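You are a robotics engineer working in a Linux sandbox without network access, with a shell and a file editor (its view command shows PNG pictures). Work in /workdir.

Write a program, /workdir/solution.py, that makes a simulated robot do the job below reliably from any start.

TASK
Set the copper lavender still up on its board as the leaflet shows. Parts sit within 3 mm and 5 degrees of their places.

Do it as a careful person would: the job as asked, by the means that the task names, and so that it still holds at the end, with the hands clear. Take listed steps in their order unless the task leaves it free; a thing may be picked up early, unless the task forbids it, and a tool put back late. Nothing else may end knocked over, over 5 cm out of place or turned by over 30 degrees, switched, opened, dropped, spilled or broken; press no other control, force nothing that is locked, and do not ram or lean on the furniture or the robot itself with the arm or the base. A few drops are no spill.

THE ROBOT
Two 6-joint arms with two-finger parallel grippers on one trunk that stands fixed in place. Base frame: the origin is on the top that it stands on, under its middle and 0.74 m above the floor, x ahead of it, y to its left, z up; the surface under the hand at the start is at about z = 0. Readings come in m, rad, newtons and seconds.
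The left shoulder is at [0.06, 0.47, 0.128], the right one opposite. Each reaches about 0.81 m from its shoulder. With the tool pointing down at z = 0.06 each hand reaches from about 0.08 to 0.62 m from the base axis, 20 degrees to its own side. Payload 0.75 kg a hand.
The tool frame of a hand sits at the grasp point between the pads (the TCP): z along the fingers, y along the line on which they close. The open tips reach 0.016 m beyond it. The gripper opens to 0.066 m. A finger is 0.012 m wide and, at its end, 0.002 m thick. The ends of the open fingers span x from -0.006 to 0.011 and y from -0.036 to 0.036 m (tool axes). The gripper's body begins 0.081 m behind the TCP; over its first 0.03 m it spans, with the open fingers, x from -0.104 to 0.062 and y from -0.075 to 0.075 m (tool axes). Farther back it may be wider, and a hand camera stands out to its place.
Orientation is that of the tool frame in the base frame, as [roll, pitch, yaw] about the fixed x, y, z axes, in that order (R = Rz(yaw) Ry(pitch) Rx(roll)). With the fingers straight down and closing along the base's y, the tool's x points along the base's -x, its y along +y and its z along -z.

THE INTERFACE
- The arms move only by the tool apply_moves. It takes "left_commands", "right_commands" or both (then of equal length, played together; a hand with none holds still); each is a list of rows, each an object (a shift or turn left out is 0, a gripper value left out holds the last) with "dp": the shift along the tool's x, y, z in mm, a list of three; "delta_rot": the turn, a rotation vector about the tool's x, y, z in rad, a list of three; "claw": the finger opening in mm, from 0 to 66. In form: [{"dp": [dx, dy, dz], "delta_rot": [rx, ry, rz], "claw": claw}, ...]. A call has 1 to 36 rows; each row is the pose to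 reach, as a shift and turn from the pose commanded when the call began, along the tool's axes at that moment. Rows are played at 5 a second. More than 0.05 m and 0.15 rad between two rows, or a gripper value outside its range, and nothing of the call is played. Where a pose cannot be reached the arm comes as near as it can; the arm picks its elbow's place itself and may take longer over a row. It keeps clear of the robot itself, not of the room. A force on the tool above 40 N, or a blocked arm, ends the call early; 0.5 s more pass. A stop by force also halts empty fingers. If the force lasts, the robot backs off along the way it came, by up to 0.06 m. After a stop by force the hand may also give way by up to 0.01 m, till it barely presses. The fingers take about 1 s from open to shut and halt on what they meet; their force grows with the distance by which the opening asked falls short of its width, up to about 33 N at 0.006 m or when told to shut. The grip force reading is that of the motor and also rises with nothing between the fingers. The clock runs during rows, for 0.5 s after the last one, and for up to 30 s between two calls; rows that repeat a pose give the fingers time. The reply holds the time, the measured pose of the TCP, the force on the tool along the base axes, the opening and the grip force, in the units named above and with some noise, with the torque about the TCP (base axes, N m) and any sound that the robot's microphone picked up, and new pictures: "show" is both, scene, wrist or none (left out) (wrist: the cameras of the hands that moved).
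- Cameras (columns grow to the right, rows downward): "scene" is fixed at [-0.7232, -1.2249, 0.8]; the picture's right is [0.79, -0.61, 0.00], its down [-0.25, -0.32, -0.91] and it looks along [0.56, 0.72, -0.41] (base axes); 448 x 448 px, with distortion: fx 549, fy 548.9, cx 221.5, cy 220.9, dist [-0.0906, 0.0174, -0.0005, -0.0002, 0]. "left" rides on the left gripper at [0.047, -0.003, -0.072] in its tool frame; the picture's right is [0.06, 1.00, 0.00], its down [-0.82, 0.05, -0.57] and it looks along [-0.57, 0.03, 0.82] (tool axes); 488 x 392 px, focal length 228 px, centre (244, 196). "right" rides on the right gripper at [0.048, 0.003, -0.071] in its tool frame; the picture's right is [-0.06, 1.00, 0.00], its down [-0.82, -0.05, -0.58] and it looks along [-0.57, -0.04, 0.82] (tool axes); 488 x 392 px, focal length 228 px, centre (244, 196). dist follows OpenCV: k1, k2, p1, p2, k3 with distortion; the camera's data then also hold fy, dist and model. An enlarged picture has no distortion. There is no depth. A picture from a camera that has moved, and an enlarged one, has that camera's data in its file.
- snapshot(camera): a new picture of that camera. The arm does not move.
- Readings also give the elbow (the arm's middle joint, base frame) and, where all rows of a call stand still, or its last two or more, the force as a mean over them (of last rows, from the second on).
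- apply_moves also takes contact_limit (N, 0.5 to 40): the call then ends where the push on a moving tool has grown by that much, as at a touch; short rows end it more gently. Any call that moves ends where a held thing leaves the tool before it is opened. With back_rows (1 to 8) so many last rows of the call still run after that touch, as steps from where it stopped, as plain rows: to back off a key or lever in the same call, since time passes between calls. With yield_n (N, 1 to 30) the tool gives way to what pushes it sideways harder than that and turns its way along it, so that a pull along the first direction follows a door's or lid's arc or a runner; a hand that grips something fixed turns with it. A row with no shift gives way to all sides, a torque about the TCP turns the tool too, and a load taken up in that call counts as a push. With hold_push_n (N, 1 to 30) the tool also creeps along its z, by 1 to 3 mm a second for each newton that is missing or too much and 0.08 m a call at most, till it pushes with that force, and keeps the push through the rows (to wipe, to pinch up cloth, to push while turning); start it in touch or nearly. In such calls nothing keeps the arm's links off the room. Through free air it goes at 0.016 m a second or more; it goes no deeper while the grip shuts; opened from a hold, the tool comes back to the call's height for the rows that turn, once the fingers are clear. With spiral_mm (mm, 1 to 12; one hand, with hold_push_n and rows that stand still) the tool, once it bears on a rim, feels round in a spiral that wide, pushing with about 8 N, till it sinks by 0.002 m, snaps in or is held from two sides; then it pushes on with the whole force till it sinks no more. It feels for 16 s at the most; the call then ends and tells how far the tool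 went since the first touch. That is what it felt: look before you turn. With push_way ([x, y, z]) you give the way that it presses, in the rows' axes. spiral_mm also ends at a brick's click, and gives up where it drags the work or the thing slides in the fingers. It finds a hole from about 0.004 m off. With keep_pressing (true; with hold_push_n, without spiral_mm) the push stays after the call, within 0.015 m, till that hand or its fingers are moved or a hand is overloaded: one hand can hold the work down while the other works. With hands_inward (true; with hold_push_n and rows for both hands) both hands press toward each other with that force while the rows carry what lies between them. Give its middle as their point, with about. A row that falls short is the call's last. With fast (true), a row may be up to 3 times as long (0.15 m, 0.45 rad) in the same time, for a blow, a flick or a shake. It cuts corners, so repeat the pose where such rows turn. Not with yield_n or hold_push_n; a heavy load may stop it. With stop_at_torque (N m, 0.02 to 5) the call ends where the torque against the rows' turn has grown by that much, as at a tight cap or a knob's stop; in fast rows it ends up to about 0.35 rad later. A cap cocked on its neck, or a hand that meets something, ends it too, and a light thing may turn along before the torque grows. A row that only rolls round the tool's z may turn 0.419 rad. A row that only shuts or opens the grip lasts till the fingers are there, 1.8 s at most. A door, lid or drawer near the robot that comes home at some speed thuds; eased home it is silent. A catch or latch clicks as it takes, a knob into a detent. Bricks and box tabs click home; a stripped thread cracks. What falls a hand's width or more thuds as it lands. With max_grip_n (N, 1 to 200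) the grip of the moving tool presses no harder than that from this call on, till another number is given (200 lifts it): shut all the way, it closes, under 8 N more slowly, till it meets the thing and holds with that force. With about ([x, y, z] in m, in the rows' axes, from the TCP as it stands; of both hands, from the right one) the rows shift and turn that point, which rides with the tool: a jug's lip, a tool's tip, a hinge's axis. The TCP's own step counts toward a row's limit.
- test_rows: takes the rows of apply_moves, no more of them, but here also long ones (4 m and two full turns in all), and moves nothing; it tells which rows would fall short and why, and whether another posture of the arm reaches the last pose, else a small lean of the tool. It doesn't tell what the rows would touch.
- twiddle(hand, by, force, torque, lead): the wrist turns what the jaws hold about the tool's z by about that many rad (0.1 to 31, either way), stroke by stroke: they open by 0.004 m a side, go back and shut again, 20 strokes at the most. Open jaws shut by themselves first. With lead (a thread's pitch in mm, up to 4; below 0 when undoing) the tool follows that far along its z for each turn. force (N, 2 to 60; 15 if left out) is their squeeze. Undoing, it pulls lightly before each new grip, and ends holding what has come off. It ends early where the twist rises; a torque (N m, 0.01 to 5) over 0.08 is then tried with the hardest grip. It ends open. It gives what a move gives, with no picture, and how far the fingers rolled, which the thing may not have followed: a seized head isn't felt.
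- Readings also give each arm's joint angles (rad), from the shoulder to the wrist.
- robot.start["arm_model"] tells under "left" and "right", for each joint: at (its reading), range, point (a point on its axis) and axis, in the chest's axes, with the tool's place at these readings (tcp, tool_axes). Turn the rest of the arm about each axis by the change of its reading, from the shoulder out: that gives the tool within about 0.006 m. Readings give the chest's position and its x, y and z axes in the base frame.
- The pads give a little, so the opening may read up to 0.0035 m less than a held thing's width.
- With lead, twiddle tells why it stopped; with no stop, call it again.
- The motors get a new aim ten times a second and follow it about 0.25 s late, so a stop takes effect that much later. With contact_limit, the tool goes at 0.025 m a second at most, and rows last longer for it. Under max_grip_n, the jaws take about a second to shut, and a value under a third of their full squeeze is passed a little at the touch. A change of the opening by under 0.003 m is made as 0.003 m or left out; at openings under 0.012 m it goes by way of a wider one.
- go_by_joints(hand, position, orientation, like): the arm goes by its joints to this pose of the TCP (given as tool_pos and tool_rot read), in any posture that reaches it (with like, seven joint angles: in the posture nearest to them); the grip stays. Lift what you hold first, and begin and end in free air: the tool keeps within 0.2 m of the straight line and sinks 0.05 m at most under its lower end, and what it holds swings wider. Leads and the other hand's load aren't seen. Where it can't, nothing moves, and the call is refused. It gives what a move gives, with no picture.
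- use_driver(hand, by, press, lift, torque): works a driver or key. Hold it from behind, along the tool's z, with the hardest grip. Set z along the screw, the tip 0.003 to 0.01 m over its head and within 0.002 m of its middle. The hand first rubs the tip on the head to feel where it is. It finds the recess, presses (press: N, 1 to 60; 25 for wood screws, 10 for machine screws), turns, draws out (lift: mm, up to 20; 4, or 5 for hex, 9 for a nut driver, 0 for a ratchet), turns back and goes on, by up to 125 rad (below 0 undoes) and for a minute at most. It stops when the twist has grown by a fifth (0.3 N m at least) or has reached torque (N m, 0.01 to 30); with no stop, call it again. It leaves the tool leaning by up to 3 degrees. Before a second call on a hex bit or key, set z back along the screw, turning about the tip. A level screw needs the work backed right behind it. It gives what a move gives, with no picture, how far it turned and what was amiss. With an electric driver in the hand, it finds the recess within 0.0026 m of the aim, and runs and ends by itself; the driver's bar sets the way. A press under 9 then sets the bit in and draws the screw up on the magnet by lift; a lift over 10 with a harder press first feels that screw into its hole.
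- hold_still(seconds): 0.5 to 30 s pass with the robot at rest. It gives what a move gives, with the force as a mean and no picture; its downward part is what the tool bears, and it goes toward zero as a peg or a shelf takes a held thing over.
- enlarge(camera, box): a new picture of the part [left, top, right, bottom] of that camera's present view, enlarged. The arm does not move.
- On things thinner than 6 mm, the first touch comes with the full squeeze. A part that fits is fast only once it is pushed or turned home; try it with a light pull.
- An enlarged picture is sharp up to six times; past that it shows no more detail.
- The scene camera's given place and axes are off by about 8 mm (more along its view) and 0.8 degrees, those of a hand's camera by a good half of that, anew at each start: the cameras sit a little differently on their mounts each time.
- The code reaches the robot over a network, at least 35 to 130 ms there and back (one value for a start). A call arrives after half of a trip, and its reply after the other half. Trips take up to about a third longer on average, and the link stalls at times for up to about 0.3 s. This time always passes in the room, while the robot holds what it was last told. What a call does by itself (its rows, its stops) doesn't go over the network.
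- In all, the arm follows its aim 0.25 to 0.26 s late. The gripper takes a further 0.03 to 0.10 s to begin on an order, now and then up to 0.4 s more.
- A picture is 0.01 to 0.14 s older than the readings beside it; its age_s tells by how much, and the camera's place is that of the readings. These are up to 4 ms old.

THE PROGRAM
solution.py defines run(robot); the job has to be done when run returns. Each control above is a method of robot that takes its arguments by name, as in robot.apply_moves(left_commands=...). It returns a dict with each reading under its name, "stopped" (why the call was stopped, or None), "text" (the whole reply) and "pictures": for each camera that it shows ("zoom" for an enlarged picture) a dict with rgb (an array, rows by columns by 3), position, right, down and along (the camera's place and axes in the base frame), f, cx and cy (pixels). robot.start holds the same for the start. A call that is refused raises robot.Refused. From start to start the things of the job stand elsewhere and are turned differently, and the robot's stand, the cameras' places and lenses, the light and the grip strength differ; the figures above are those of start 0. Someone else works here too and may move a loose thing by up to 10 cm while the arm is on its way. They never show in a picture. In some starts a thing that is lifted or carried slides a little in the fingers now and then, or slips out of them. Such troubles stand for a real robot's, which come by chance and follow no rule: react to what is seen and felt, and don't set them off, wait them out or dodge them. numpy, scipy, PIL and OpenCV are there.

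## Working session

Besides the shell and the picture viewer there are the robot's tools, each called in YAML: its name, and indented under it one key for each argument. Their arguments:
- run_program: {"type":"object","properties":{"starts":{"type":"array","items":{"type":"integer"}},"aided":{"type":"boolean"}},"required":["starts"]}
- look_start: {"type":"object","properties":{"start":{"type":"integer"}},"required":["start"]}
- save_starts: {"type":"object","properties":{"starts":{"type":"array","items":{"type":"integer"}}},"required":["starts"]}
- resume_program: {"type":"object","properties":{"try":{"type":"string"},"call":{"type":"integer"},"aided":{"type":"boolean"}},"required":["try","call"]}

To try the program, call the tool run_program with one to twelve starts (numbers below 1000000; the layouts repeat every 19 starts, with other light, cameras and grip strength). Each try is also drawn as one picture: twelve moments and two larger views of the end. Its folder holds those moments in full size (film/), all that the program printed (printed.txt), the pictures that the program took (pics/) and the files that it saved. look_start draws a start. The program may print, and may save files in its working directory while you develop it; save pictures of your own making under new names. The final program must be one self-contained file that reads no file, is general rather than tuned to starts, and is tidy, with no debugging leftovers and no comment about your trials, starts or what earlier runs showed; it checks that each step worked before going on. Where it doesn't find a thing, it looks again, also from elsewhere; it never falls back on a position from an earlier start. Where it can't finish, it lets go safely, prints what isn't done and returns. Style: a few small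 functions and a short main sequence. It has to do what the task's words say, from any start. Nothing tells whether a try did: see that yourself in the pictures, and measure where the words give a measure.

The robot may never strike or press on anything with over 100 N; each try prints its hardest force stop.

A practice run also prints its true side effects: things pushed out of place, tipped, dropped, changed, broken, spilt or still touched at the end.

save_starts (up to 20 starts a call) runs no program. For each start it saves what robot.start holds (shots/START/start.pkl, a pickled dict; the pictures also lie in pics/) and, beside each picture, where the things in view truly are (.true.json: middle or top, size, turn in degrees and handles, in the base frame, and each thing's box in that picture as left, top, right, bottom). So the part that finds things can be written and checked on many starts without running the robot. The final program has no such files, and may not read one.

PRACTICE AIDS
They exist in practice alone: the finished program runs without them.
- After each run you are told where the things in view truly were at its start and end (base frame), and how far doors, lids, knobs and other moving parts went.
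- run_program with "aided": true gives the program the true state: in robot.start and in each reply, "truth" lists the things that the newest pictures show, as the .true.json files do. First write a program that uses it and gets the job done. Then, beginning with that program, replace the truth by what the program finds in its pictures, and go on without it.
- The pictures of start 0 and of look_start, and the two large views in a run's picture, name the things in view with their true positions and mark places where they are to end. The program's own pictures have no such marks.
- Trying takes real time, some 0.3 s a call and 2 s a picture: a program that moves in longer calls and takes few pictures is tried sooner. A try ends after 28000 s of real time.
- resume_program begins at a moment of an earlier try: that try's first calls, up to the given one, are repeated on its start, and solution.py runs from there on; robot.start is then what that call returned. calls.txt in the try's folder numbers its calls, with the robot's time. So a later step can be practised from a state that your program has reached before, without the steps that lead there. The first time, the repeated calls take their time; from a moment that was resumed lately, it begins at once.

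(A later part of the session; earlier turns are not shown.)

run_program:
  starts: [200,201,202,203,204,205,206,207,208,209,210,211]

```text
start 200: the program ran to its end; ended at 688 s after 356 calls; force stops 0; side effects: none; picture: runs/027_start200/film.png
truly, at the start (base frame, m): spirit burner middle [0.421, 0.444, 0.016], turned 66.0 degrees; iron stove ring middle [0.199, 0.272, 0.024], turned -107.0 degrees; copper boiler middle [0.48, 0.019, 0.032], turned -86.0 degrees; copper column middle [0.34, 0.36, 0.025], turned -151.0 degrees; lavender sieve middle [0.251, 0.161, 0.017], turned -58.0 degrees; copper onion head middle [0.51, 0.369, 0.031], turned -173.0 degrees; blue glass flask middle [0.213, -0.095, 0.02], turned 157.0 degrees; copper cooler middle [0.344, -0.314, 0.046], turned -14.0 degrees; swan neck pipe middle [0.484, -0.271, 0.077], turned -89.0 degrees; pipe holder middle [0.484, -0.271, 0.045], turned -89.0 degrees; leaflet middle [0.669, -0.042, 0.133], turned -97.0 degrees
truly, at the end (base frame, m): spirit burner middle [0.37, 0.144, 0.03], turned 14.0 degrees; iron stove ring middle [0.37, 0.144, 0.038], turned -99.0 degrees; copper boiler middle [0.37, 0.144, 0.085], turned -102.0 degrees; copper column middle [0.37, 0.145, 0.134], turned 179.0 degrees; copper onion head middle [0.369, 0.145, 0.182], turned 146.0 degrees; blue glass flask middle [0.37, -0.067, 0.034], turned 176.0 degrees; copper cooler middle [0.37, -0.016, 0.108], turned -91.0 degrees; swan neck pipe middle [0.369, 0.075, 0.201], turned -89.0 degrees; pipe holder middle [0.484, -0.269, 0.045], turned -88.0 degrees
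the left arm was stopped: stopped in row 9 (left hand): the held thing left the tool; the commanded pose is now the measured one
the sieve is not where it was
the still is set up

start 201: the program ran to its end; ended at 660 s after 340 calls; force stops 0; side effects: none; picture: runs/027_start201/film.png
truly, at the start (base frame, m): spirit burner middle [0.503, 0.027, 0.016], turned 49.0 degrees; iron stove ring middle [0.23, 0.222, 0.024], turned 36.0 degrees; copper boiler middle [0.247, 0.071, 0.032], turned -127.0 degrees; copper column middle [0.532, 0.274, 0.025], turned -142.0 degrees; lavender sieve middle [0.506, -0.08, 0.017], turned 80.0 degrees; copper onion head middle [0.421, 0.158, 0.031], turned 100.0 degrees; blue glass flask middle [0.538, -0.413, 0.02], turned -139.0 degrees; copper cooler middle [0.222, -0.193, 0.046], turned 173.0 degrees; swan neck pipe middle [0.383, -0.408, 0.077], turned -62.0 degrees; pipe holder middle [0.383, -0.408, 0.045], turned -62.0 degrees
truly, at the end (base frame, m): spirit burner middle [0.37, -0.004, 0.03], turned 24.0 degrees; iron stove ring middle [0.371, -0.005, 0.038], turned 54.0 degrees; copper boiler middle [0.37, -0.005, 0.085], turned -137.0 degrees; copper column middle [0.369, -0.005, 0.134], turned 179.0 degrees; copper onion head middle [0.37, -0.005, 0.182], turned 81.0 degrees; blue glass flask middle [0.371, -0.217, 0.034], turned -57.0 degrees; copper cooler middle [0.37, -0.165, 0.108], turned -90.0 degrees; swan neck pipe middle [0.37, -0.075, 0.201], turned -90.0 degrees; pipe holder middle [0.383, -0.408, 0.045], turned -62.0 degrees
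the left arm was stopped: stopped in row 9 (left hand): the held thing left the tool; the commanded pose is now the measured one
the still is set up

start 202: the program ran to its end; ended at 664 s after 345 calls; force stops 0; side effects: none; picture: runs/027_start202/film.png
truly, at the start (base frame, m): spirit burner middle [0.225, 0.282, 0.016], turned 4.0 degrees; iron stove ring middle [0.097, 0.164, 0.024], turned 80.0 degrees; copper boiler middle [0.517, 0.097, 0.032], turned 39.0 degrees; copper column middle [0.366, 0.268, 0.025], turned -83.0 degrees; lavender sieve middle [0.594, 0.261, 0.017], turned -95.0 degrees; copper onion head middle [0.189, 0.014, 0.031], turned -12.0 degrees; blue glass flask middle [0.244, -0.26, 0.02], turned -168.0 degrees; copper cooler middle [0.192, -0.104, 0.046], turned 33.0 degrees; swan neck pipe middle [0.49, -0.395, 0.077], turned -120.0 degrees; pipe holder middle [0.49, -0.395, 0.045], turned -120.0 degrees; leaflet middle [0.714, -0.094, 0.133], turned -91.0 degrees
truly, at the end (base frame, m): spirit burner middle [0.369, 0.045, 0.03], turned 4.0 degrees; iron stove ring middle [0.37, 0.045, 0.038], turned 110.0 degrees; copper boiler middle [0.37, 0.044, 0.085], turned 29.0 degrees; copper column middle [0.37, 0.045, 0.134], turned -102.0 degrees; copper onion head middle [0.369, 0.045, 0.182], turned 8.0 degrees; blue glass flask middle [0.369, -0.167, 0.034], turned -127.0 degrees; copper cooler middle [0.37, -0.116, 0.108], turned -90.0 degrees; swan neck pipe middle [0.37, -0.025, 0.201], turned -89.0 degrees; pipe holder middle [0.489, -0.394, 0.045], turned -120.0 degrees
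the still is set up

start 203: the program ran to its end; ended at 684 s after 347 calls; force stops 0; side effects: none; picture: runs/027_start203/film.png
truly, at the start (base frame, m): spirit burner middle [0.151, 0.103, 0.016], turned -8.0 degrees; iron stove ring middle [0.317, 0.48, 0.024], turned -38.0 degrees; copper boiler middle [0.483, 0.019, 0.032], turned -33.0 degrees; copper column middle [0.313, 0.286, 0.025], turned 72.0 degrees; lavender sieve middle [0.238, 0.019, 0.017], turned 86.0 degrees; copper onion head middle [0.216, 0.349, 0.031], turned 118.0 degrees; blue glass flask middle [0.407, -0.205, 0.02], turned -143.0 degrees; copper cooler middle [0.252, -0.285, 0.046], turned 101.0 degrees; swan neck pipe middle [0.508, -0.252, 0.077], turned -91.0 degrees; pipe holder middle [0.508, -0.252, 0.045], turned -91.0 degrees; leaflet middle [0.683, 0.031, 0.133], turned -89.0 degrees
truly, at the end (base frame, m): spirit burner middle [0.37, 0.144, 0.03], turned 21.0 degrees; iron stove ring middle [0.37, 0.145, 0.038], turned -86.0 degrees; copper boiler middle [0.37, 0.144, 0.085], turned -53.0 degrees; copper column middle [0.37, 0.145, 0.134], turned 65.0 degrees; copper onion head middle [0.37, 0.145, 0.182], turned 110.0 degrees; blue glass flask middle [0.371, -0.067, 0.034], turned -114.0 degrees; copper cooler middle [0.37, -0.015, 0.108], turned -90.0 degrees; swan neck pipe middle [0.37, 0.076, 0.201], turned -90.0 degrees; pipe holder middle [0.508, -0.252, 0.045], turned -91.0 degrees
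the right arm was stopped: stopped in row 10 (right hand): the held thing left the tool; the commanded pose is now the measured one
the still is set up

start 204: the program ran to its end; ended at 623 s after 322 calls; force stops 0; side effects: none; picture: runs/027_start204/film.png
truly, at the start (base frame, m): spirit burner middle [0.328, 0.348, 0.016], turned 118.0 degrees; iron stove ring middle [0.12, 0.188, 0.024], turned 88.0 degrees; copper boiler middle [0.161, 0.021, 0.032], turned -87.0 degrees; copper column middle [0.298, 0.478, 0.025], turned -31.0 degrees; lavender sieve middle [0.374, 0.228, 0.017], turned 19.0 degrees; copper onion head middle [0.183, 0.324, 0.031], turned -98.0 degrees; blue glass flask middle [0.241, -0.243, 0.02], turned -128.0 degrees; copper cooler middle [0.086, -0.153, 0.046], turned 90.0 degrees; swan neck pipe middle [0.38, -0.266, 0.077], turned -114.0 degrees; pipe holder middle [0.38, -0.266, 0.045], turned -114.0 degrees; leaflet middle [0.619, 0.122, 0.133], turned -83.0 degrees
truly, at the end (base frame, m): iron stove ring middle [0.319, 0.094, 0.038], turned 106.0 degrees; copper boiler middle [0.32, 0.094, 0.085], turned -60.0 degrees; copper column middle [0.32, 0.095, 0.134], turned -82.0 degrees; copper onion head middle [0.319, 0.095, 0.182], turned -100.0 degrees; blue glass flask middle [0.32, -0.116, 0.034], turned -87.0 degrees; copper cooler middle [0.32, -0.066, 0.108], turned -89.0 degrees; swan neck pipe middle [0.319, 0.024, 0.201], turned -89.0 degrees; pipe holder middle [0.379, -0.265, 0.045], turned -114.0 degrees
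the still is set up

start 205: the program ran to its end; ended at 678 s after 344 calls; force stops 0; side effects: none; picture: runs/027_start205/film.png
truly, at the start (base frame, m): spirit burner middle [0.232, -0.019, 0.016], turned 6.0 degrees; iron stove ring middle [0.18, 0.346, 0.024], turned -10.0 degrees; copper boiler middle [0.199, 0.187, 0.032], turned -29.0 degrees; copper column middle [0.301, 0.307, 0.025], turned 31.0 degrees; lavender sieve middle [0.524, 0.063, 0.017], turned -37.0 degrees; copper onion head middle [0.461, 0.366, 0.031], turned -132.0 degrees; blue glass flask middle [0.122, -0.034, 0.02], turned 126.0 degrees; copper cooler middle [0.349, -0.177, 0.046], turned 21.0 degrees; swan neck pipe middle [0.488, -0.258, 0.077], turned -103.0 degrees; pipe holder middle [0.488, -0.258, 0.045], turned -103.0 degrees; leaflet middle [0.694, 0.072, 0.133], turned -91.0 degrees
truly, at the end (base frame, m): iron stove ring middle [0.37, 0.145, 0.038], turned -3.0 degrees; copper boiler middle [0.371, 0.145, 0.085], turned -19.0 degrees; copper column middle [0.37, 0.144, 0.134], turned 12.0 degrees; copper onion head middle [0.369, 0.144, 0.182], turned -172.0 degrees; blue glass flask middle [0.37, -0.067, 0.034], turned 117.0 degrees; copper cooler middle [0.369, -0.016, 0.108], turned -92.0 degrees; swan neck pipe middle [0.37, 0.074, 0.201], turned -90.0 degrees; pipe holder middle [0.487, -0.257, 0.045], turned -102.0 degrees
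the still is set up

start 206: the program ran to its end; ended at 691 s after 342 calls; force stops 0; side effects: none; picture: runs/027_start206/film.png
truly, at the start (base frame, m): spirit burner middle [0.204, 0.265, 0.016], turned -144.0 degrees; iron stove ring middle [0.159, 0.123, 0.024], turned 124.0 degrees; copper boiler middle [0.344, 0.481, 0.032], turned -53.0 degrees; copper column middle [0.047, 0.17, 0.025], turned 18.0 degrees; lavender sieve middle [0.349, 0.3, 0.017], turned -107.0 degrees; copper onion head middle [0.443, 0.298, 0.031], turned -94.0 degrees; blue glass flask middle [0.401, -0.175, 0.02], turned 173.0 degrees; copper cooler middle [0.172, -0.066, 0.046], turned -40.0 degrees; swan neck pipe middle [0.493, -0.196, 0.077], turned -85.0 degrees; pipe holder middle [0.493, -0.196, 0.045], turned -85.0 degrees
truly, at the end (base frame, m): spirit burner middle [0.369, 0.146, 0.03], turned -134.0 degrees; iron stove ring middle [0.37, 0.144, 0.038], turned 153.0 degrees; copper boiler middle [0.37, 0.145, 0.085], turned -104.0 degrees; copper column middle [0.369, 0.145, 0.134], turned 57.0 degrees; copper onion head middle [0.369, 0.145, 0.182], turned -125.0 degrees; blue glass flask middle [0.371, -0.067, 0.034], turned 113.0 degrees; copper cooler middle [0.37, -0.016, 0.108], turned -91.0 degrees; swan neck pipe middle [0.37, 0.075, 0.201], turned -90.0 degrees; pipe holder middle [0.495, -0.194, 0.045], turned -85.0 degrees
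the still is set up

start 207: the program ran to its end; ended at 698 s after 344 calls; force stops 0; side effects: none; picture: runs/027_start207/film.png
truly, at the start (base frame, m): spirit burner middle [0.195, 0.04, 0.016], turned -90.0 degrees; iron stove ring middle [0.082, 0.279, 0.024], turned -98.0 degrees; copper boiler middle [0.265, 0.249, 0.032], turned 10.0 degrees; copper column middle [0.454, 0.225, 0.025], turned 67.0 degrees; lavender sieve middle [0.35, 0.398, 0.017], turned -73.0 degrees; copper onion head middle [0.539, 0.338, 0.031], turned -105.0 degrees; blue glass flask middle [0.221, -0.031, 0.02], turned -76.0 degrees; copper cooler middle [0.31, -0.404, 0.046], turned -54.0 degrees; swan neck pipe middle [0.422, -0.355, 0.077], turned -90.0 degrees; leaflet middle [0.582, -0.084, 0.133], turned -86.0 degrees; pipe holder middle [0.422, -0.355, 0.045], turned -90.0 degrees
truly, at the end (base frame, m): spirit burner middle [0.321, 0.044, 0.03], turned -80.0 degrees; iron stove ring middle [0.32, 0.045, 0.038], turned -69.0 degrees; copper boiler middle [0.32, 0.045, 0.085], turned 1.0 degrees; copper column middle [0.32, 0.046, 0.134], turned 17.0 degrees; copper onion head middle [0.32, 0.045, 0.182], turned -155.0 degrees; blue glass flask middle [0.321, -0.167, 0.034], turned 35.0 degrees; copper cooler middle [0.32, -0.115, 0.108], turned -90.0 degrees; swan neck pipe middle [0.319, -0.024, 0.201], turned -90.0 degrees; pipe holder middle [0.423, -0.354, 0.045], turned -90.0 degrees
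the left arm was stopped: stopped in row 10 (left hand): the held thing left the tool; the commanded pose is now the measured one
the still is set up

start 208: the program ran to its end; ended at 644 s after 334 calls; force stops 0; side effects: none; picture: runs/027_start208/film.png
truly, at the start (base frame, m): spirit burner middle [0.447, 0.102, 0.016], turned -131.0 degrees; iron stove ring middle [0.136, 0.053, 0.024], turned 152.0 degrees; copper boiler middle [0.144, 0.286, 0.032], turned 54.0 degrees; copper column middle [0.464, 0.009, 0.025], turned 116.0 degrees; lavender sieve middle [0.448, 0.31, 0.017], turned -125.0 degrees; copper onion head middle [0.568, 0.335, 0.031], turned 173.0 degrees; blue glass flask middle [0.24, -0.274, 0.02], turned -171.0 degrees; copper cooler middle [0.286, -0.369, 0.046], turned -155.0 degrees; swan neck pipe middle [0.426, -0.27, 0.077], turned -74.0 degrees; pipe holder middle [0.426, -0.27, 0.045], turned -74.0 degrees; leaflet middle [0.639, -0.019, 0.133], turned -88.0 degrees
truly, at the end (base frame, m): iron stove ring middle [0.32, 0.095, 0.038], turned 173.0 degrees; copper boiler middle [0.321, 0.094, 0.085], turned 63.0 degrees; copper column middle [0.321, 0.094, 0.134], turned 115.0 degrees; copper onion head middle [0.32, 0.093, 0.182], turned 129.0 degrees; blue glass flask middle [0.321, -0.116, 0.034], turned -180.0 degrees; copper cooler middle [0.319, -0.066, 0.108], turned -91.0 degrees; swan neck pipe middle [0.32, 0.024, 0.201], turned -90.0 degrees; pipe holder middle [0.423, -0.269, 0.045], turned -74.0 degrees
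the still is set up

start 209: the program ran to its end; ended at 607 s after 323 calls; force stops 0; side effects: none; picture: runs/027_start209/film.png
truly, at the start (base frame, m): spirit burner middle [0.15, 0.131, 0.016], turned -56.0 degrees; iron stove ring middle [0.139, 0.24, 0.024], turned 81.0 degrees; copper boiler middle [0.385, 0.163, 0.032], turned -178.0 degrees; copper column middle [0.221, 0.362, 0.025], turned -93.0 degrees; lavender sieve middle [0.386, -0.001, 0.017], turned -153.0 degrees; copper onion head middle [0.438, 0.325, 0.031], turned -102.0 degrees; blue glass flask middle [0.144, -0.172, 0.02], turned -168.0 degrees; copper cooler middle [0.036, -0.297, 0.046], turned 45.0 degrees; swan neck pipe middle [0.422, -0.245, 0.077], turned -83.0 degrees; pipe holder middle [0.422, -0.245, 0.045], turned -83.0 degrees; leaflet middle [0.599, 0.025, 0.133], turned -89.0 degrees
truly, at the end (base frame, m): iron stove ring middle [0.27, 0.045, 0.038], turned 80.0 degrees; copper boiler middle [0.27, 0.046, 0.085], turned 162.0 degrees; copper column middle [0.27, 0.045, 0.134], turned -123.0 degrees; copper onion head middle [0.271, 0.045, 0.182], turned -142.0 degrees; blue glass flask middle [0.271, -0.167, 0.034], turned -148.0 degrees; copper cooler middle [0.271, -0.115, 0.108], turned -90.0 degrees; swan neck pipe middle [0.27, -0.025, 0.201], turned -90.0 degrees; pipe holder middle [0.421, -0.243, 0.045], turned -83.0 degrees
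the still is set up

start 210: the program ran to its end; ended at 664 s after 333 calls; force stops 0; side effects: none; picture: runs/027_start210/film.png
truly, at the start (base frame, m): spirit burner middle [0.374, 0.455, 0.016], turned 91.0 degrees; iron stove ring middle [0.225, 0.3, 0.024], turned 140.0 degrees; copper boiler middle [0.379, 0.351, 0.032], turned 102.0 degrees; copper column middle [0.25, 0.459, 0.025], turned 76.0 degrees; lavender sieve middle [0.484, 0.198, 0.017], turned 77.0 degrees; copper onion head middle [0.669, 0.422, 0.031], turned 57.0 degrees; blue glass flask middle [0.182, -0.088, 0.02], turned -89.0 degrees; copper cooler middle [0.159, 0.108, 0.046], turned 40.0 degrees; swan neck pipe middle [0.399, -0.245, 0.077], turned -65.0 degrees; pipe holder middle [0.399, -0.245, 0.045], turned -65.0 degrees; leaflet middle [0.699, 0.1, 0.133], turned -90.0 degrees
truly, at the end (base frame, m): spirit burner middle [0.37, 0.195, 0.03], turned 112.0 degrees; iron stove ring middle [0.37, 0.195, 0.038], turned 139.0 degrees; copper boiler middle [0.371, 0.194, 0.085], turned 82.0 degrees; copper column middle [0.371, 0.193, 0.134], turned 37.0 degrees; copper onion head middle [0.37, 0.193, 0.182], turned 19.0 degrees; blue glass flask middle [0.37, -0.016, 0.034], turned -69.0 degrees; copper cooler middle [0.37, 0.034, 0.108], turned -90.0 degrees; swan neck pipe middle [0.37, 0.124, 0.201], turned -90.0 degrees; pipe holder middle [0.397, -0.244, 0.045], turned -65.0 degrees
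the still is set up

start 211: the program ran to its end; ended at 709 s after 357 calls; force stops 0; side effects: none; picture: runs/027_start211/film.png
truly, at the start (base frame, m): spirit burner middle [0.124, -0.054, 0.016], turned 117.0 degrees; iron stove ring middle [0.205, 0.239, 0.024], turned 22.0 degrees; copper boiler middle [0.16, 0.104, 0.032], turned 69.0 degrees; copper column middle [0.311, 0.32, 0.025], turned -95.0 degrees; lavender sieve middle [0.365, 0.236, 0.017], turned -137.0 degrees; copper onion head middle [0.415, 0.473, 0.031], turned -152.0 degrees; blue glass flask middle [0.124, -0.178, 0.02], turned -105.0 degrees; copper cooler middle [0.574, -0.277, 0.046], turned -36.0 degrees; swan neck pipe middle [0.373, -0.35, 0.077], turned -105.0 degrees; pipe holder middle [0.373, -0.35, 0.045], turned -105.0 degrees; leaflet middle [0.535, 0.08, 0.133], turned -87.0 degrees
truly, at the end (base frame, m): spirit burner middle [0.27, 0.095, 0.03], turned 141.0 degrees; iron stove ring middle [0.269, 0.095, 0.038], turned 15.0 degrees; copper boiler middle [0.27, 0.095, 0.085], turned 89.0 degrees; copper column middle [0.27, 0.095, 0.134], turned -124.0 degrees; copper onion head middle [0.27, 0.094, 0.182], turned -111.0 degrees; blue glass flask middle [0.271, -0.117, 0.034], turned -95.0 degrees; copper cooler middle [0.27, -0.065, 0.108], turned -90.0 degrees; swan neck pipe middle [0.27, 0.025, 0.201], turned -90.0 degrees; pipe holder middle [0.373, -0.349, 0.045], turned -105.0 degrees
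the left arm was stopped: stopped in row 9 (left hand): the held thing left the tool; the commanded pose is now the measured one
the still is set up
```

```bash
cd /workdir/runs; sed -n '185,215p' 027_start204/calls.txt | cut -c1-150; ls 027_start204/pics | wc -l; ls 027_start204/pics | head -8; ls 027_start204/film | head -20; cat 027_start204/printed.txt
```

```text
185 362.6 s apply_moves
186 367.0 s apply_moves
187 367.1 s snapshot
188 367.2 s enlarge
189 372.6 s apply_moves
190 375.8 s apply_moves
191 377.4 s apply_moves
192 377.5 s snapshot
193 380.9 s apply_moves
194 381.0 s snapshot
195 383.7 s apply_moves
196 383.8 s snapshot
197 385.6 s apply_moves
198 388.2 s apply_moves
199 394.8 s apply_moves
200 399.7 s apply_moves
201 399.8 s snapshot
202 400.0 s snapshot
203 400.1 s enlarge
204 403.2 s apply_moves
205 403.2 s snapshot
206 403.4 s enlarge
207 406.3 s apply_moves
208 408.5 s apply_moves
209 409.9 s apply_moves
210 410.0 s snapshot
211 410.1 s enlarge
212 411.8 s apply_moves
213 413.4 s apply_moves
214 416.4 s apply_moves
215 416.5 s snapshot
262
000_left.json
000_left.png
000_right.json
000_right.png
000_scene.json
000_scene.png
004_left.json
004_left.png
00_0s.png
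01_25s.png
02_55s.png
03_81s.png
04_118s.png
05_151s.png
06_206s.png
07_263s.png
08_334s.png
09_416s.png
10_518s.png
11_623s.png
the still is set up
```

```bash
cd /workdir/dev; cat > chk.py <<'E'
import sys,glob,cv2,numpy as np,os
rows=[]
for d in sorted(glob.glob(f'../runs/{sys.argv[1]}_*')):
    calls=[l.split()[-1] for l in open(d+'/calls.txt') if l.split()[0].isdigit()]
    num=[int(l.split()[0]) for l in open(d+'/calls.txt') if l.split()[0].isdigit()]
    kind=dict(zip(num,calls)); best=None
    pics={}
    for f in glob.glob(d+'/pics/*.png'): pics.setdefault(int(os.path.basename(f).split('_')[0]),[]).append(f)
    sn=[n for n in sorted(pics) if n+1 in pics and 'zoom' in pics[n+1][0] and 'zoom' not in pics[n][0]]
    for n in sn:
        im=cv2.imread(pics[n][0]); b,g,r=np.log(im.astype(float)+8).transpose(2,0,1)
        m=((b-g>.3)&(r-g>-.1)&(im.max(2)>35))[60:260,170:320]
        if m.sum()>250: ys,xs=np.nonzero(m); best=(n,im,int(np.median(xs))+170,int(np.median(ys))+60)
    n,im,x,y=best; im=cv2.copyMakeBorder(im,80,80,80,80,0); c=cv2.resize(im[y:y+160,x:x+160],(240,240),interpolation=cv2.INTER_CUBIC)
    z=cv2.resize(cv2.imread(pics[n+1][0]),(299,240),interpolation=cv2.INTER_AREA)
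    o=np.hstack([c,z]); cv2.putText(o,f'{d[-3:]}:{n}',(4,16),0,.55,(255,255,255),2); rows.append(o)
while len(rows)%3: rows.append(rows[0]*0)
cv2.imwrite('../view/a.png',np.vstack([np.hstack(rows[i:i+3]) for i in range(0,len(rows),3)]))
E
ls ../runs/027_start204/pics | sed -n '100,112p'; python3 chk.py 027
```

```text
143_left.png
144_zoom.json
144_zoom.png
147_left.json
147_left.png
148_zoom.json
148_zoom.png
154_left.json
154_left.png
155_zoom.json
155_zoom.png
159_left.json
159_left.png
```

View /workdir/view/a.png

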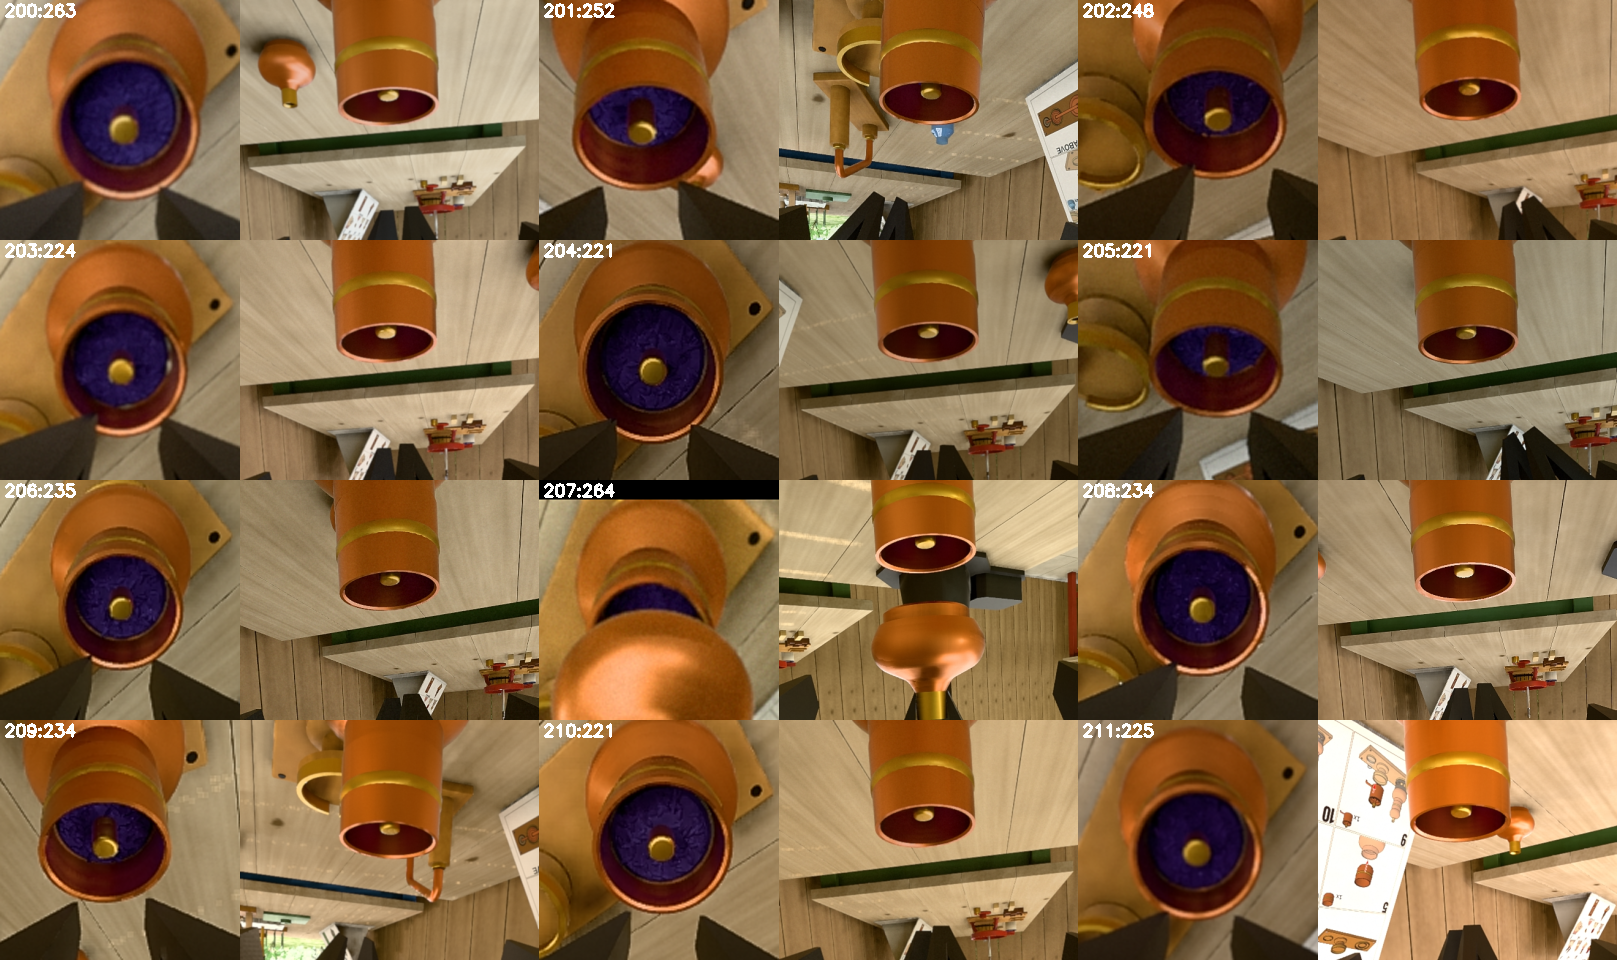

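```bash
cd /workdir/dev; cat > chk2.py <<'E'
import sys,glob,cv2,numpy as np,os,json
# the last side view in which the ring stands in its seat with nothing on it
rows=[]
for s in sys.argv[1:]:
    d=f'../runs/{s}'; pics={}
    for f in glob.glob(d+'/pics/*.png'): pics.setdefault(int(os.path.basename(f).split('_')[0]),[]).append(f)
    sn=[n for n in sorted(pics) if n+1 in pics and 'zoom' in pics[n+1][0] and 'zoom' not in pics[n][0]]
    groups=[[sn[0]]]
    for a,b in zip(sn,sn[1:]):
        if b-a>12: groups.append([])
        groups[-1].append(b)
    ims=[]
    for n in (groups[0][-1],groups[1][-1]):
        ims+=[cv2.resize(cv2.imread(pics[n][0])[20:280,114:374],(240,240)),cv2.resize(cv2.imread(pics[n+1][0]),(299,240),interpolation=cv2.INTER_AREA)]
    o=np.hstack(ims); cv2.putText(o,s[-3:],(4,16),0,.55,(255,255,255),2); rows.append(o)
cv2.imwrite('../view/a.png',np.vstack(rows))
E
python3 chk2.py 027_start204 027_start205 027_start208 027_start209
```

```text
(no output)
```

View /workdir/view/a.png

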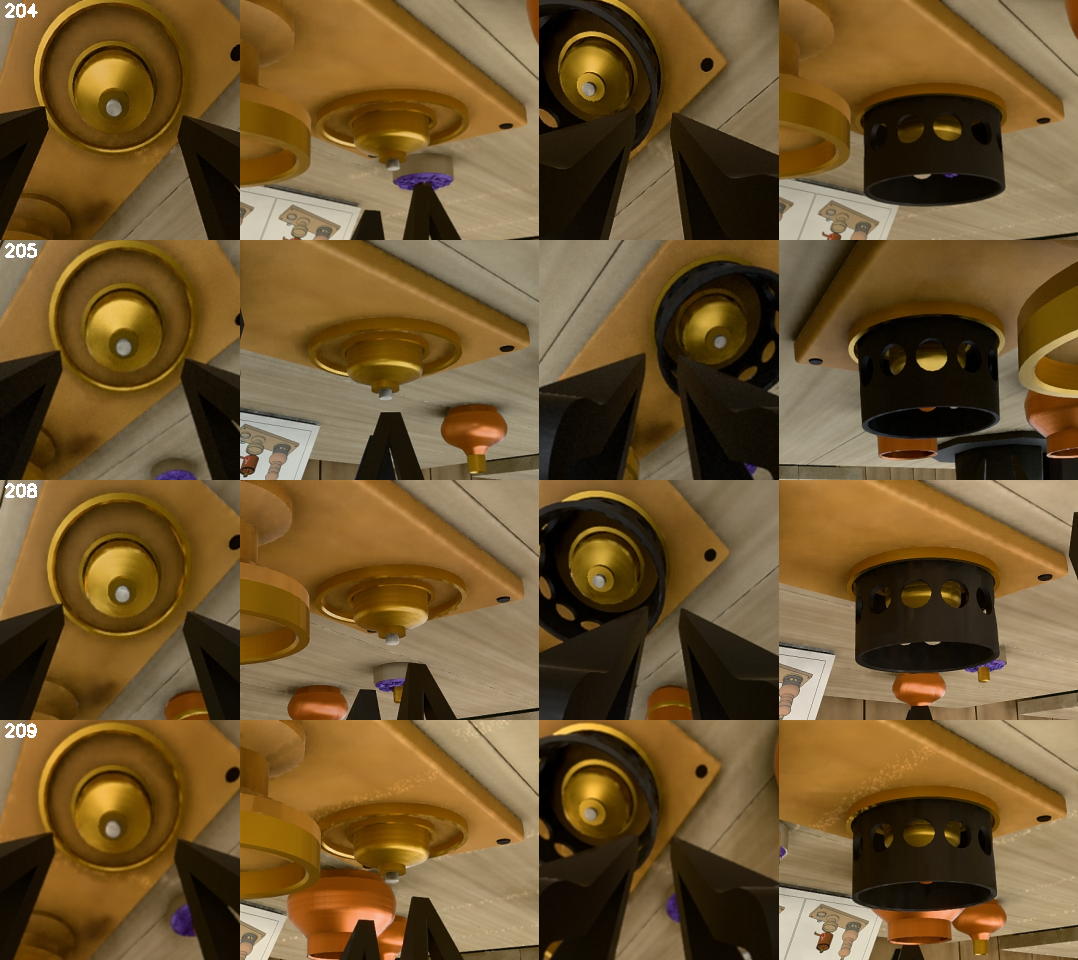

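run_program:
  starts: [212,213,214,215,216,217,218,1001,2002,3003,4004,5005]

```text
start 212: the program ran to its end; ended at 705 s after 343 calls; force stops 0; side effects: none; picture: runs/028_start212/film.png
truly, at the start (base frame, m): spirit burner middle [0.278, 0.543, 0.016], turned -81.0 degrees; iron stove ring middle [0.221, 0.388, 0.024], turned -115.0 degrees; copper boiler middle [0.509, 0.077, 0.032], turned 97.0 degrees; copper column middle [0.486, 0.483, 0.025], turned -53.0 degrees; lavender sieve middle [0.255, 0.162, 0.017], turned 127.0 degrees; copper onion head middle [0.368, 0.413, 0.031], turned -35.0 degrees; blue glass flask middle [0.198, 0.046, 0.02], turned 105.0 degrees; copper cooler middle [0.243, -0.084, 0.046], turned -159.0 degrees; swan neck pipe middle [0.463, -0.123, 0.077], turned -106.0 degrees; pipe holder middle [0.463, -0.123, 0.045], turned -106.0 degrees; leaflet middle [0.687, 0.017, 0.133], turned -94.0 degrees
truly, at the end (base frame, m): spirit burner middle [0.37, 0.195, 0.03], turned -140.0 degrees; iron stove ring middle [0.371, 0.194, 0.038], turned -125.0 degrees; copper boiler middle [0.37, 0.194, 0.085], turned 96.0 degrees; copper column middle [0.37, 0.194, 0.134], turned -93.0 degrees; copper onion head middle [0.369, 0.195, 0.182], turned -64.0 degrees; blue glass flask middle [0.37, -0.016, 0.034], turned 125.0 degrees; copper cooler middle [0.37, 0.035, 0.108], turned -90.0 degrees; swan neck pipe middle [0.369, 0.125, 0.201], turned -90.0 degrees; pipe holder middle [0.461, -0.122, 0.045], turned -106.0 degrees
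the still is set up

start 213: the program ran to its end; ended at 615 s after 316 calls; force stops 0; side effects: none; picture: runs/028_start213/film.png
truly, at the start (base frame, m): spirit burner middle [0.16, 0.308, 0.016], turned -58.0 degrees; iron stove ring middle [0.252, 0.457, 0.024], turned -19.0 degrees; copper boiler middle [0.176, 0.141, 0.032], turned -85.0 degrees; copper column middle [0.37, 0.488, 0.025], turned -43.0 degrees; lavender sieve middle [0.256, 0.322, 0.017], turned 34.0 degrees; copper onion head middle [0.408, 0.387, 0.031], turned 162.0 degrees; blue glass flask middle [0.115, 0.038, 0.02], turned -11.0 degrees; copper cooler middle [0.464, 0.056, 0.046], turned 91.0 degrees; swan neck pipe middle [0.447, -0.174, 0.077], turned -125.0 degrees; pipe holder middle [0.447, -0.174, 0.045], turned -125.0 degrees
truly, at the end (base frame, m): spirit burner middle [0.32, 0.195, 0.03], turned -48.0 degrees; iron stove ring middle [0.32, 0.195, 0.038], turned -66.0 degrees; copper boiler middle [0.32, 0.195, 0.085], turned -64.0 degrees; copper column middle [0.32, 0.195, 0.134], turned -93.0 degrees; copper onion head middle [0.32, 0.196, 0.182], turned 123.0 degrees; blue glass flask middle [0.321, -0.017, 0.034], turned 10.0 degrees; copper cooler middle [0.32, 0.035, 0.108], turned -90.0 degrees; swan neck pipe middle [0.32, 0.126, 0.201], turned -90.0 degrees; pipe holder middle [0.447, -0.175, 0.045], turned -125.0 degrees
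the still is set up

start 214: the program ran to its end; ended at 780 s after 398 calls; force stops 0; side effects: none; picture: runs/028_start214/film.png
truly, at the start (base frame, m): spirit burner middle [0.224, 0.34, 0.016], turned 82.0 degrees; iron stove ring middle [0.125, 0.065, 0.024], turned 178.0 degrees; copper boiler middle [0.518, 0.08, 0.032], turned 115.0 degrees; copper column middle [0.34, 0.26, 0.025], turned 99.0 degrees; lavender sieve middle [0.366, 0.38, 0.017], turned -54.0 degrees; copper onion head middle [0.549, 0.333, 0.031], turned 93.0 degrees; blue glass flask middle [0.203, -0.052, 0.02], turned -45.0 degrees; copper cooler middle [0.272, -0.253, 0.046], turned -103.0 degrees; swan neck pipe middle [0.455, -0.292, 0.077], turned -107.0 degrees; pipe holder middle [0.455, -0.292, 0.045], turned -107.0 degrees; leaflet middle [0.704, -0.099, 0.133], turned -88.0 degrees
truly, at the end (base frame, m): iron stove ring middle [0.37, 0.044, 0.038], turned -149.0 degrees; copper boiler middle [0.37, 0.044, 0.085], turned 109.0 degrees; copper column middle [0.37, 0.045, 0.134], turned 88.0 degrees; copper onion head middle [0.369, 0.045, 0.182], turned 60.0 degrees; blue glass flask middle [0.37, -0.167, 0.034], turned -30.0 degrees; copper cooler middle [0.37, -0.115, 0.108], turned -89.0 degrees; swan neck pipe middle [0.369, -0.025, 0.201], turned -89.0 degrees; pipe holder middle [0.455, -0.292, 0.045], turned -107.0 degrees
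the left arm was stopped: stopped in row 6 (left hand): the held thing left the tool; the commanded pose is now the measured one
the left arm was stopped: stopped in row 6 (left hand): the held thing left the tool; the commanded pose is now the measured one
the still is set up

start 215: the program ran to its end; ended at 639 s after 329 calls; force stops 0; side effects: none; picture: runs/028_start215/film.png
truly, at the start (base frame, m): spirit burner middle [0.106, 0.217, 0.016], turned -103.0 degrees; iron stove ring middle [0.169, 0.338, 0.024], turned -34.0 degrees; copper boiler middle [0.106, 0.077, 0.032], turned 83.0 degrees; copper column middle [0.408, 0.056, 0.025], turned -135.0 degrees; lavender sieve middle [0.385, 0.255, 0.017], turned 178.0 degrees; copper onion head middle [0.229, 0.179, 0.031], turned -138.0 degrees; blue glass flask middle [0.116, -0.183, 0.02], turned -20.0 degrees; copper cooler middle [0.425, -0.105, 0.046], turned 65.0 degrees; swan neck pipe middle [0.273, -0.386, 0.077], turned -97.0 degrees; pipe holder middle [0.273, -0.386, 0.045], turned -97.0 degrees; leaflet middle [0.613, -0.041, 0.133], turned -90.0 degrees
truly, at the end (base frame, m): spirit burner middle [0.27, 0.044, 0.03], turned -84.0 degrees; iron stove ring middle [0.27, 0.045, 0.038], turned -52.0 degrees; copper boiler middle [0.27, 0.044, 0.085], turned 102.0 degrees; copper column middle [0.27, 0.045, 0.134], turned -144.0 degrees; copper onion head middle [0.27, 0.045, 0.182], turned -148.0 degrees; blue glass flask middle [0.27, -0.167, 0.034], turned -9.0 degrees; copper cooler middle [0.27, -0.115, 0.108], turned -90.0 degrees; swan neck pipe middle [0.27, -0.025, 0.201], turned -90.0 degrees; pipe holder middle [0.273, -0.386, 0.045],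 turned -97.0 degrees
the head is not where it was
the still is set up

start 216: the program ran to its end; ended at 597 s after 317 calls; force stops 0; side effects: none; picture: runs/028_start216/film.png
truly, at the start (base frame, m): spirit burner middle [0.299, 0.313, 0.016], turned -69.0 degrees; iron stove ring middle [0.225, 0.009, 0.024], turned 111.0 degrees; copper boiler middle [0.094, 0.276, 0.032], turned 152.0 degrees; copper column middle [0.216, 0.152, 0.025], turned 47.0 degrees; lavender sieve middle [0.534, 0.152, 0.017], turned 39.0 degrees; copper onion head middle [0.437, 0.28, 0.031], turned -39.0 degrees; blue glass flask middle [0.325, -0.36, 0.02], turned 25.0 degrees; copper cooler middle [0.274, -0.175, 0.046], turned -73.0 degrees; swan neck pipe middle [0.512, -0.301, 0.077], turned -105.0 degrees; pipe holder middle [0.512, -0.301, 0.045], turned -105.0 degrees; leaflet middle [0.704, -0.127, 0.133], turned -87.0 degrees
truly, at the end (base frame, m): copper boiler middle [0.37, 0.045, 0.085], turned -178.0 degrees; copper column middle [0.37, 0.045, 0.134], turned 56.0 degrees; copper onion head middle [0.369, 0.045, 0.182], turned -58.0 degrees; blue glass flask middle [0.37, -0.166, 0.034], turned 105.0 degrees; copper cooler middle [0.37, -0.115, 0.108], turned -90.0 degrees; swan neck pipe middle [0.37, -0.025, 0.201], turned -89.0 degrees; pipe holder middle [0.511, -0.301, 0.045], turned -105.0 degrees
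the still is set up

start 217: the program ran to its end; ended at 691 s after 335 calls; force stops 0; side effects: none; picture: runs/028_start217/film.png
truly, at the start (base frame, m): spirit burner middle [0.286, 0.396, 0.016], turned 161.0 degrees; iron stove ring middle [0.143, 0.298, 0.024], turned 86.0 degrees; copper boiler middle [0.376, 0.212, 0.032], turned 149.0 degrees; copper column middle [0.178, 0.17, 0.025], turned 21.0 degrees; lavender sieve middle [0.448, 0.352, 0.017], turned -50.0 degrees; copper onion head middle [0.441, -0.095, 0.031], turned -163.0 degrees; blue glass flask middle [0.105, -0.016, 0.02], turned -161.0 degrees; copper cooler middle [0.126, -0.195, 0.046], turned 179.0 degrees; swan neck pipe middle [0.309, -0.381, 0.077], turned -89.0 degrees; leaflet middle [0.643, -0.133, 0.133], turned -88.0 degrees; pipe holder middle [0.309, -0.381, 0.045], turned -89.0 degrees
truly, at the end (base frame, m): spirit burner middle [0.32, 0.044, 0.03], turned 124.0 degrees; iron stove ring middle [0.32, 0.045, 0.038], turned 85.0 degrees; copper boiler middle [0.32, 0.044, 0.085], turned 129.0 degrees; copper column middle [0.32, 0.045, 0.134], turned 30.0 degrees; copper onion head middle [0.319, 0.045, 0.182], turned -144.0 degrees; blue glass flask middle [0.321, -0.167, 0.034], turned -101.0 degrees; copper cooler middle [0.32, -0.115, 0.108], turned -90.0 degrees; swan neck pipe middle [0.32, -0.024, 0.201], turned -89.0 degrees; pipe holder middle [0.309, -0.38, 0.045], turned -89.0 degrees
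the burner is not where it was
the burner is not where it was
the still is set up

start 218: the program ran to its end; ended at 685 s after 349 calls; force stops 0; side effects: none; picture: runs/028_start218/film.png
truly, at the start (base frame, m): spirit burner middle [0.274, 0.255, 0.016], turned 25.0 degrees; iron stove ring middle [0.039, 0.229, 0.024], turned 170.0 degrees; copper boiler middle [0.434, 0.196, 0.032], turned -59.0 degrees; copper column middle [0.458, 0.365, 0.025], turned -96.0 degrees; lavender sieve middle [0.447, 0.018, 0.017], turned -25.0 degrees; copper onion head middle [0.151, 0.331, 0.031], turned 68.0 degrees; blue glass flask middle [0.161, -0.158, 0.02], turned -165.0 degrees; copper cooler middle [0.265, -0.387, 0.046], turned 23.0 degrees; swan neck pipe middle [0.408, -0.328, 0.077], turned -105.0 degrees; pipe holder middle [0.408, -0.328, 0.045], turned -105.0 degrees; leaflet middle [0.634, 0.007, 0.133], turned -86.0 degrees
truly, at the end (base frame, m): spirit burner middle [0.32, 0.094, 0.03], turned 4.0 degrees; iron stove ring middle [0.32, 0.095, 0.038], turned -142.0 degrees; copper boiler middle [0.32, 0.094, 0.085], turned -72.0 degrees; copper column middle [0.32, 0.094, 0.134], turned -137.0 degrees; copper onion head middle [0.32, 0.094, 0.182], turned 77.0 degrees; blue glass flask middle [0.321, -0.117, 0.034], turned -145.0 degrees; copper cooler middle [0.321, -0.066, 0.108], turned -89.0 degrees; swan neck pipe middle [0.32, 0.024, 0.201], turned -90.0 degrees; pipe holder middle [0.408, -0.328, 0.045], turned -105.0 degrees
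the left arm was stopped: stopped in row 9 (left hand): the held thing left the tool; the commanded pose is now the measured one
the still is set up

start 1001: the program ran to its end; ended at 594 s after 317 calls; force stops 0; side effects: none; picture: runs/028_start1001/film.png
truly, at the start (base frame, m): spirit burner middle [0.151, 0.103, 0.016], turned -8.0 degrees; iron stove ring middle [0.317, 0.48, 0.024], turned -38.0 degrees; copper boiler middle [0.483, 0.019, 0.032], turned -33.0 degrees; copper column middle [0.313, 0.286, 0.025], turned 72.0 degrees; lavender sieve middle [0.238, 0.019, 0.017], turned 86.0 degrees; copper onion head middle [0.216, 0.349, 0.031], turned 118.0 degrees; blue glass flask middle [0.407, -0.205, 0.02], turned -143.0 degrees; copper cooler middle [0.252, -0.285, 0.046], turned 101.0 degrees; swan neck pipe middle [0.508, -0.252, 0.077], turned -91.0 degrees; pipe holder middle [0.508, -0.252, 0.045], turned -91.0 degrees; leaflet middle [0.683, 0.031, 0.133], turned -89.0 degrees
truly, at the end (base frame, m): spirit burner middle [0.37, 0.144, 0.03], turned 21.0 degrees; iron stove ring middle [0.37, 0.144, 0.038], turned -88.0 degrees; copper boiler middle [0.371, 0.144, 0.085], turned -44.0 degrees; copper column middle [0.37, 0.144, 0.134], turned 71.0 degrees; copper onion head middle [0.37, 0.144, 0.182], turned 112.0 degrees; blue glass flask middle [0.37, -0.067, 0.034], turned -114.0 degrees; copper cooler middle [0.37, -0.016, 0.108], turned -90.0 degrees; swan neck pipe middle [0.37, 0.075, 0.201], turned -90.0 degrees; pipe holder middle [0.506, -0.252, 0.045], turned -91.0 degrees
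the still is set up

start 2002: the program ran to its end; ended at 656 s after 339 calls; force stops 0; side effects: none; picture: runs/028_start2002/film.png
truly, at the start (base frame, m): spirit burner middle [0.299, 0.313, 0.016], turned -69.0 degrees; iron stove ring middle [0.225, 0.009, 0.024], turned 111.0 degrees; copper boiler middle [0.094, 0.276, 0.032], turned 152.0 degrees; copper column middle [0.216, 0.152, 0.025], turned 47.0 degrees; lavender sieve middle [0.533, 0.152, 0.017], turned 39.0 degrees; copper onion head middle [0.437, 0.28, 0.031], turned -39.0 degrees; blue glass flask middle [0.325, -0.359, 0.02], turned 25.0 degrees; copper cooler middle [0.274, -0.175, 0.046], turned -73.0 degrees; swan neck pipe middle [0.512, -0.301, 0.077], turned -105.0 degrees; pipe holder middle [0.512, -0.301, 0.045], turned -105.0 degrees
truly, at the end (base frame, m): iron stove ring middle [0.37, 0.044, 0.038], turned 129.0 degrees; copper boiler middle [0.371, 0.045, 0.085], turned -179.0 degrees; copper column middle [0.37, 0.045, 0.134], turned 56.0 degrees; copper onion head middle [0.369, 0.045, 0.182], turned -60.0 degrees; blue glass flask middle [0.371, -0.167, 0.034], turned 105.0 degrees; copper cooler middle [0.37, -0.115, 0.108], turned -90.0 degrees; swan neck pipe middle [0.37, -0.025, 0.201], turned -89.0 degrees; pipe holder middle [0.511, -0.301, 0.045], turned -105.0 degrees
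the still is set up

start 3003: the program ran to its end; ended at 630 s after 323 calls; force stops 0; side effects: none; picture: runs/028_start3003/film.png
truly, at the start (base frame, m): spirit burner middle [0.374, 0.455, 0.016], turned 91.0 degrees; iron stove ring middle [0.225, 0.3, 0.024], turned 140.0 degrees; copper boiler middle [0.379, 0.351, 0.032], turned 102.0 degrees; copper column middle [0.25, 0.459, 0.025], turned 76.0 degrees; lavender sieve middle [0.484, 0.198, 0.017], turned 77.0 degrees; copper onion head middle [0.669, 0.422, 0.031], turned 57.0 degrees; blue glass flask middle [0.182, -0.088, 0.02], turned -89.0 degrees; copper cooler middle [0.159, 0.108, 0.046], turned 40.0 degrees; swan neck pipe middle [0.399, -0.245, 0.077], turned -65.0 degrees; pipe holder middle [0.399, -0.245, 0.045], turned -65.0 degrees; leaflet middle [0.699, 0.1, 0.133], turned -90.0 degrees
truly, at the end (base frame, m): spirit burner middle [0.371, 0.195, 0.03], turned 111.0 degrees; iron stove ring middle [0.37, 0.195, 0.038], turned 139.0 degrees; copper boiler middle [0.371, 0.195, 0.085], turned 82.0 degrees; copper column middle [0.37, 0.195, 0.134], turned 37.0 degrees; copper onion head middle [0.37, 0.194, 0.182], turned 17.0 degrees; blue glass flask middle [0.37, -0.016, 0.034], turned -68.0 degrees; copper cooler middle [0.37, 0.034, 0.108], turned -91.0 degrees; swan neck pipe middle [0.37, 0.124, 0.201], turned -90.0 degrees; pipe holder middle [0.398, -0.243, 0.045], turned -65.0 degrees
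the still is set up

start 4004: the program ran to its end; ended at 586 s after 309 calls; force stops 0; side effects: none; picture: runs/028_start4004/film.png
truly, at the start (base frame, m): spirit burner middle [0.328, 0.348, 0.016], turned 118.0 degrees; iron stove ring middle [0.12, 0.188, 0.024], turned 88.0 degrees; copper boiler middle [0.161, 0.021, 0.032], turned -87.0 degrees; copper column middle [0.298, 0.478, 0.025], turned -31.0 degrees; lavender sieve middle [0.374, 0.228, 0.017], turned 19.0 degrees; copper onion head middle [0.183, 0.324, 0.031], turned -98.0 degrees; blue glass flask middle [0.241, -0.243, 0.02], turned -128.0 degrees; copper cooler middle [0.086, -0.153, 0.046], turned 90.0 degrees; swan neck pipe middle [0.38, -0.266, 0.077], turned -114.0 degrees; pipe holder middle [0.38, -0.266, 0.045], turned -114.0 degrees; leaflet middle [0.619, 0.122, 0.133], turned -83.0 degrees
truly, at the end (base frame, m): spirit burner middle [0.321, 0.095, 0.03], turned 77.0 degrees; iron stove ring middle [0.32, 0.094, 0.038], turned 105.0 degrees; copper boiler middle [0.321, 0.094, 0.085], turned -59.0 degrees; copper column middle [0.321, 0.094, 0.134], turned -82.0 degrees; copper onion head middle [0.32, 0.094, 0.182], turned -98.0 degrees; blue glass flask middle [0.32, -0.116, 0.034], turned -80.0 degrees; copper cooler middle [0.32, -0.066, 0.108], turned -90.0 degrees; swan neck pipe middle [0.32, 0.024, 0.201], turned -90.0 degrees; pipe holder middle [0.379, -0.266, 0.045], turned -114.0 degrees
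the still is set up

start 5005: the program ran to its end; ended at 700 s after 351 calls; force stops 0; side effects: none; picture: runs/028_start5005/film.png
truly, at the start (base frame, m): spirit burner middle [0.286, 0.396, 0.016], turned 161.0 degrees; iron stove ring middle [0.143, 0.298, 0.024], turned 86.0 degrees; copper boiler middle [0.376, 0.212, 0.032], turned 149.0 degrees; copper column middle [0.178, 0.17, 0.025], turned 21.0 degrees; lavender sieve middle [0.448, 0.352, 0.017], turned -50.0 degrees; copper onion head middle [0.441, -0.095, 0.031], turned -163.0 degrees; blue glass flask middle [0.105, -0.016, 0.02], turned -161.0 degrees; copper cooler middle [0.126, -0.195, 0.046], turned 179.0 degrees; swan neck pipe middle [0.309, -0.381, 0.077], turned -89.0 degrees; leaflet middle [0.643, -0.133, 0.133], turned -88.0 degrees; pipe holder middle [0.309, -0.381, 0.045], turned -89.0 degrees
truly, at the end (base frame, m): spirit burner middle [0.32, 0.044, 0.03], turned 126.0 degrees; iron stove ring middle [0.32, 0.045, 0.038], turned 86.0 degrees; copper boiler middle [0.32, 0.044, 0.085], turned 129.0 degrees; copper column middle [0.32, 0.045, 0.134], turned 38.0 degrees; copper onion head middle [0.319, 0.045, 0.182], turned -144.0 degrees; blue glass flask middle [0.32, -0.167, 0.034], turned -101.0 degrees; copper cooler middle [0.319, -0.115, 0.108], turned -90.0 degrees; swan neck pipe middle [0.319, -0.025, 0.201], turned -90.0 degrees; pipe holder middle [0.309, -0.38, 0.045], turned -89.0 degrees
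the left arm was stopped: stopped in row 8 (left hand): the held thing left the tool; the commanded pose is now the measured one
the column is not where it was
the still is set up
```

```bash
cd /workdir/dev; python3 chk.py 028; cp ../view/a.png ../view/b.png; python3 chk2.py 028_start214 028_start216 028_start2002; cd ..; cmp solution.py dev/sol.py && cmp solution.py runs/027_start200/solution.py && cmp solution.py runs/028_start212/solution.py && echo same; grep -n -E "open\(|pickle|truth|imread|os\." solution.py; for k in "left the tool" "not where it was"; do echo "$k: tries $(grep -l "$k" runs/02[78]_*/printed.txt | wc -l) events $(cat runs/02[78]_*/printed.txt | grep -c "$k")"; done; cat runs/02[78]_*/printed.txt | sed -E 's/row [0-9]+//' | sort | uniq -c
```

```text
same
left the tool: tries 8 events 9
not where it was: tries 4 events 5
      2 the burner is not where it was
      1 the column is not where it was
      1 the head is not where it was
      8 the left arm was stopped: stopped in  (left hand): the held thing left the tool; the commanded pose is now the measured one
      1 the right arm was stopped: stopped in  (right hand): the held thing left the tool; the commanded pose is now the measured one
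      1 the sieve is not where it was
     24 the still is set up
```

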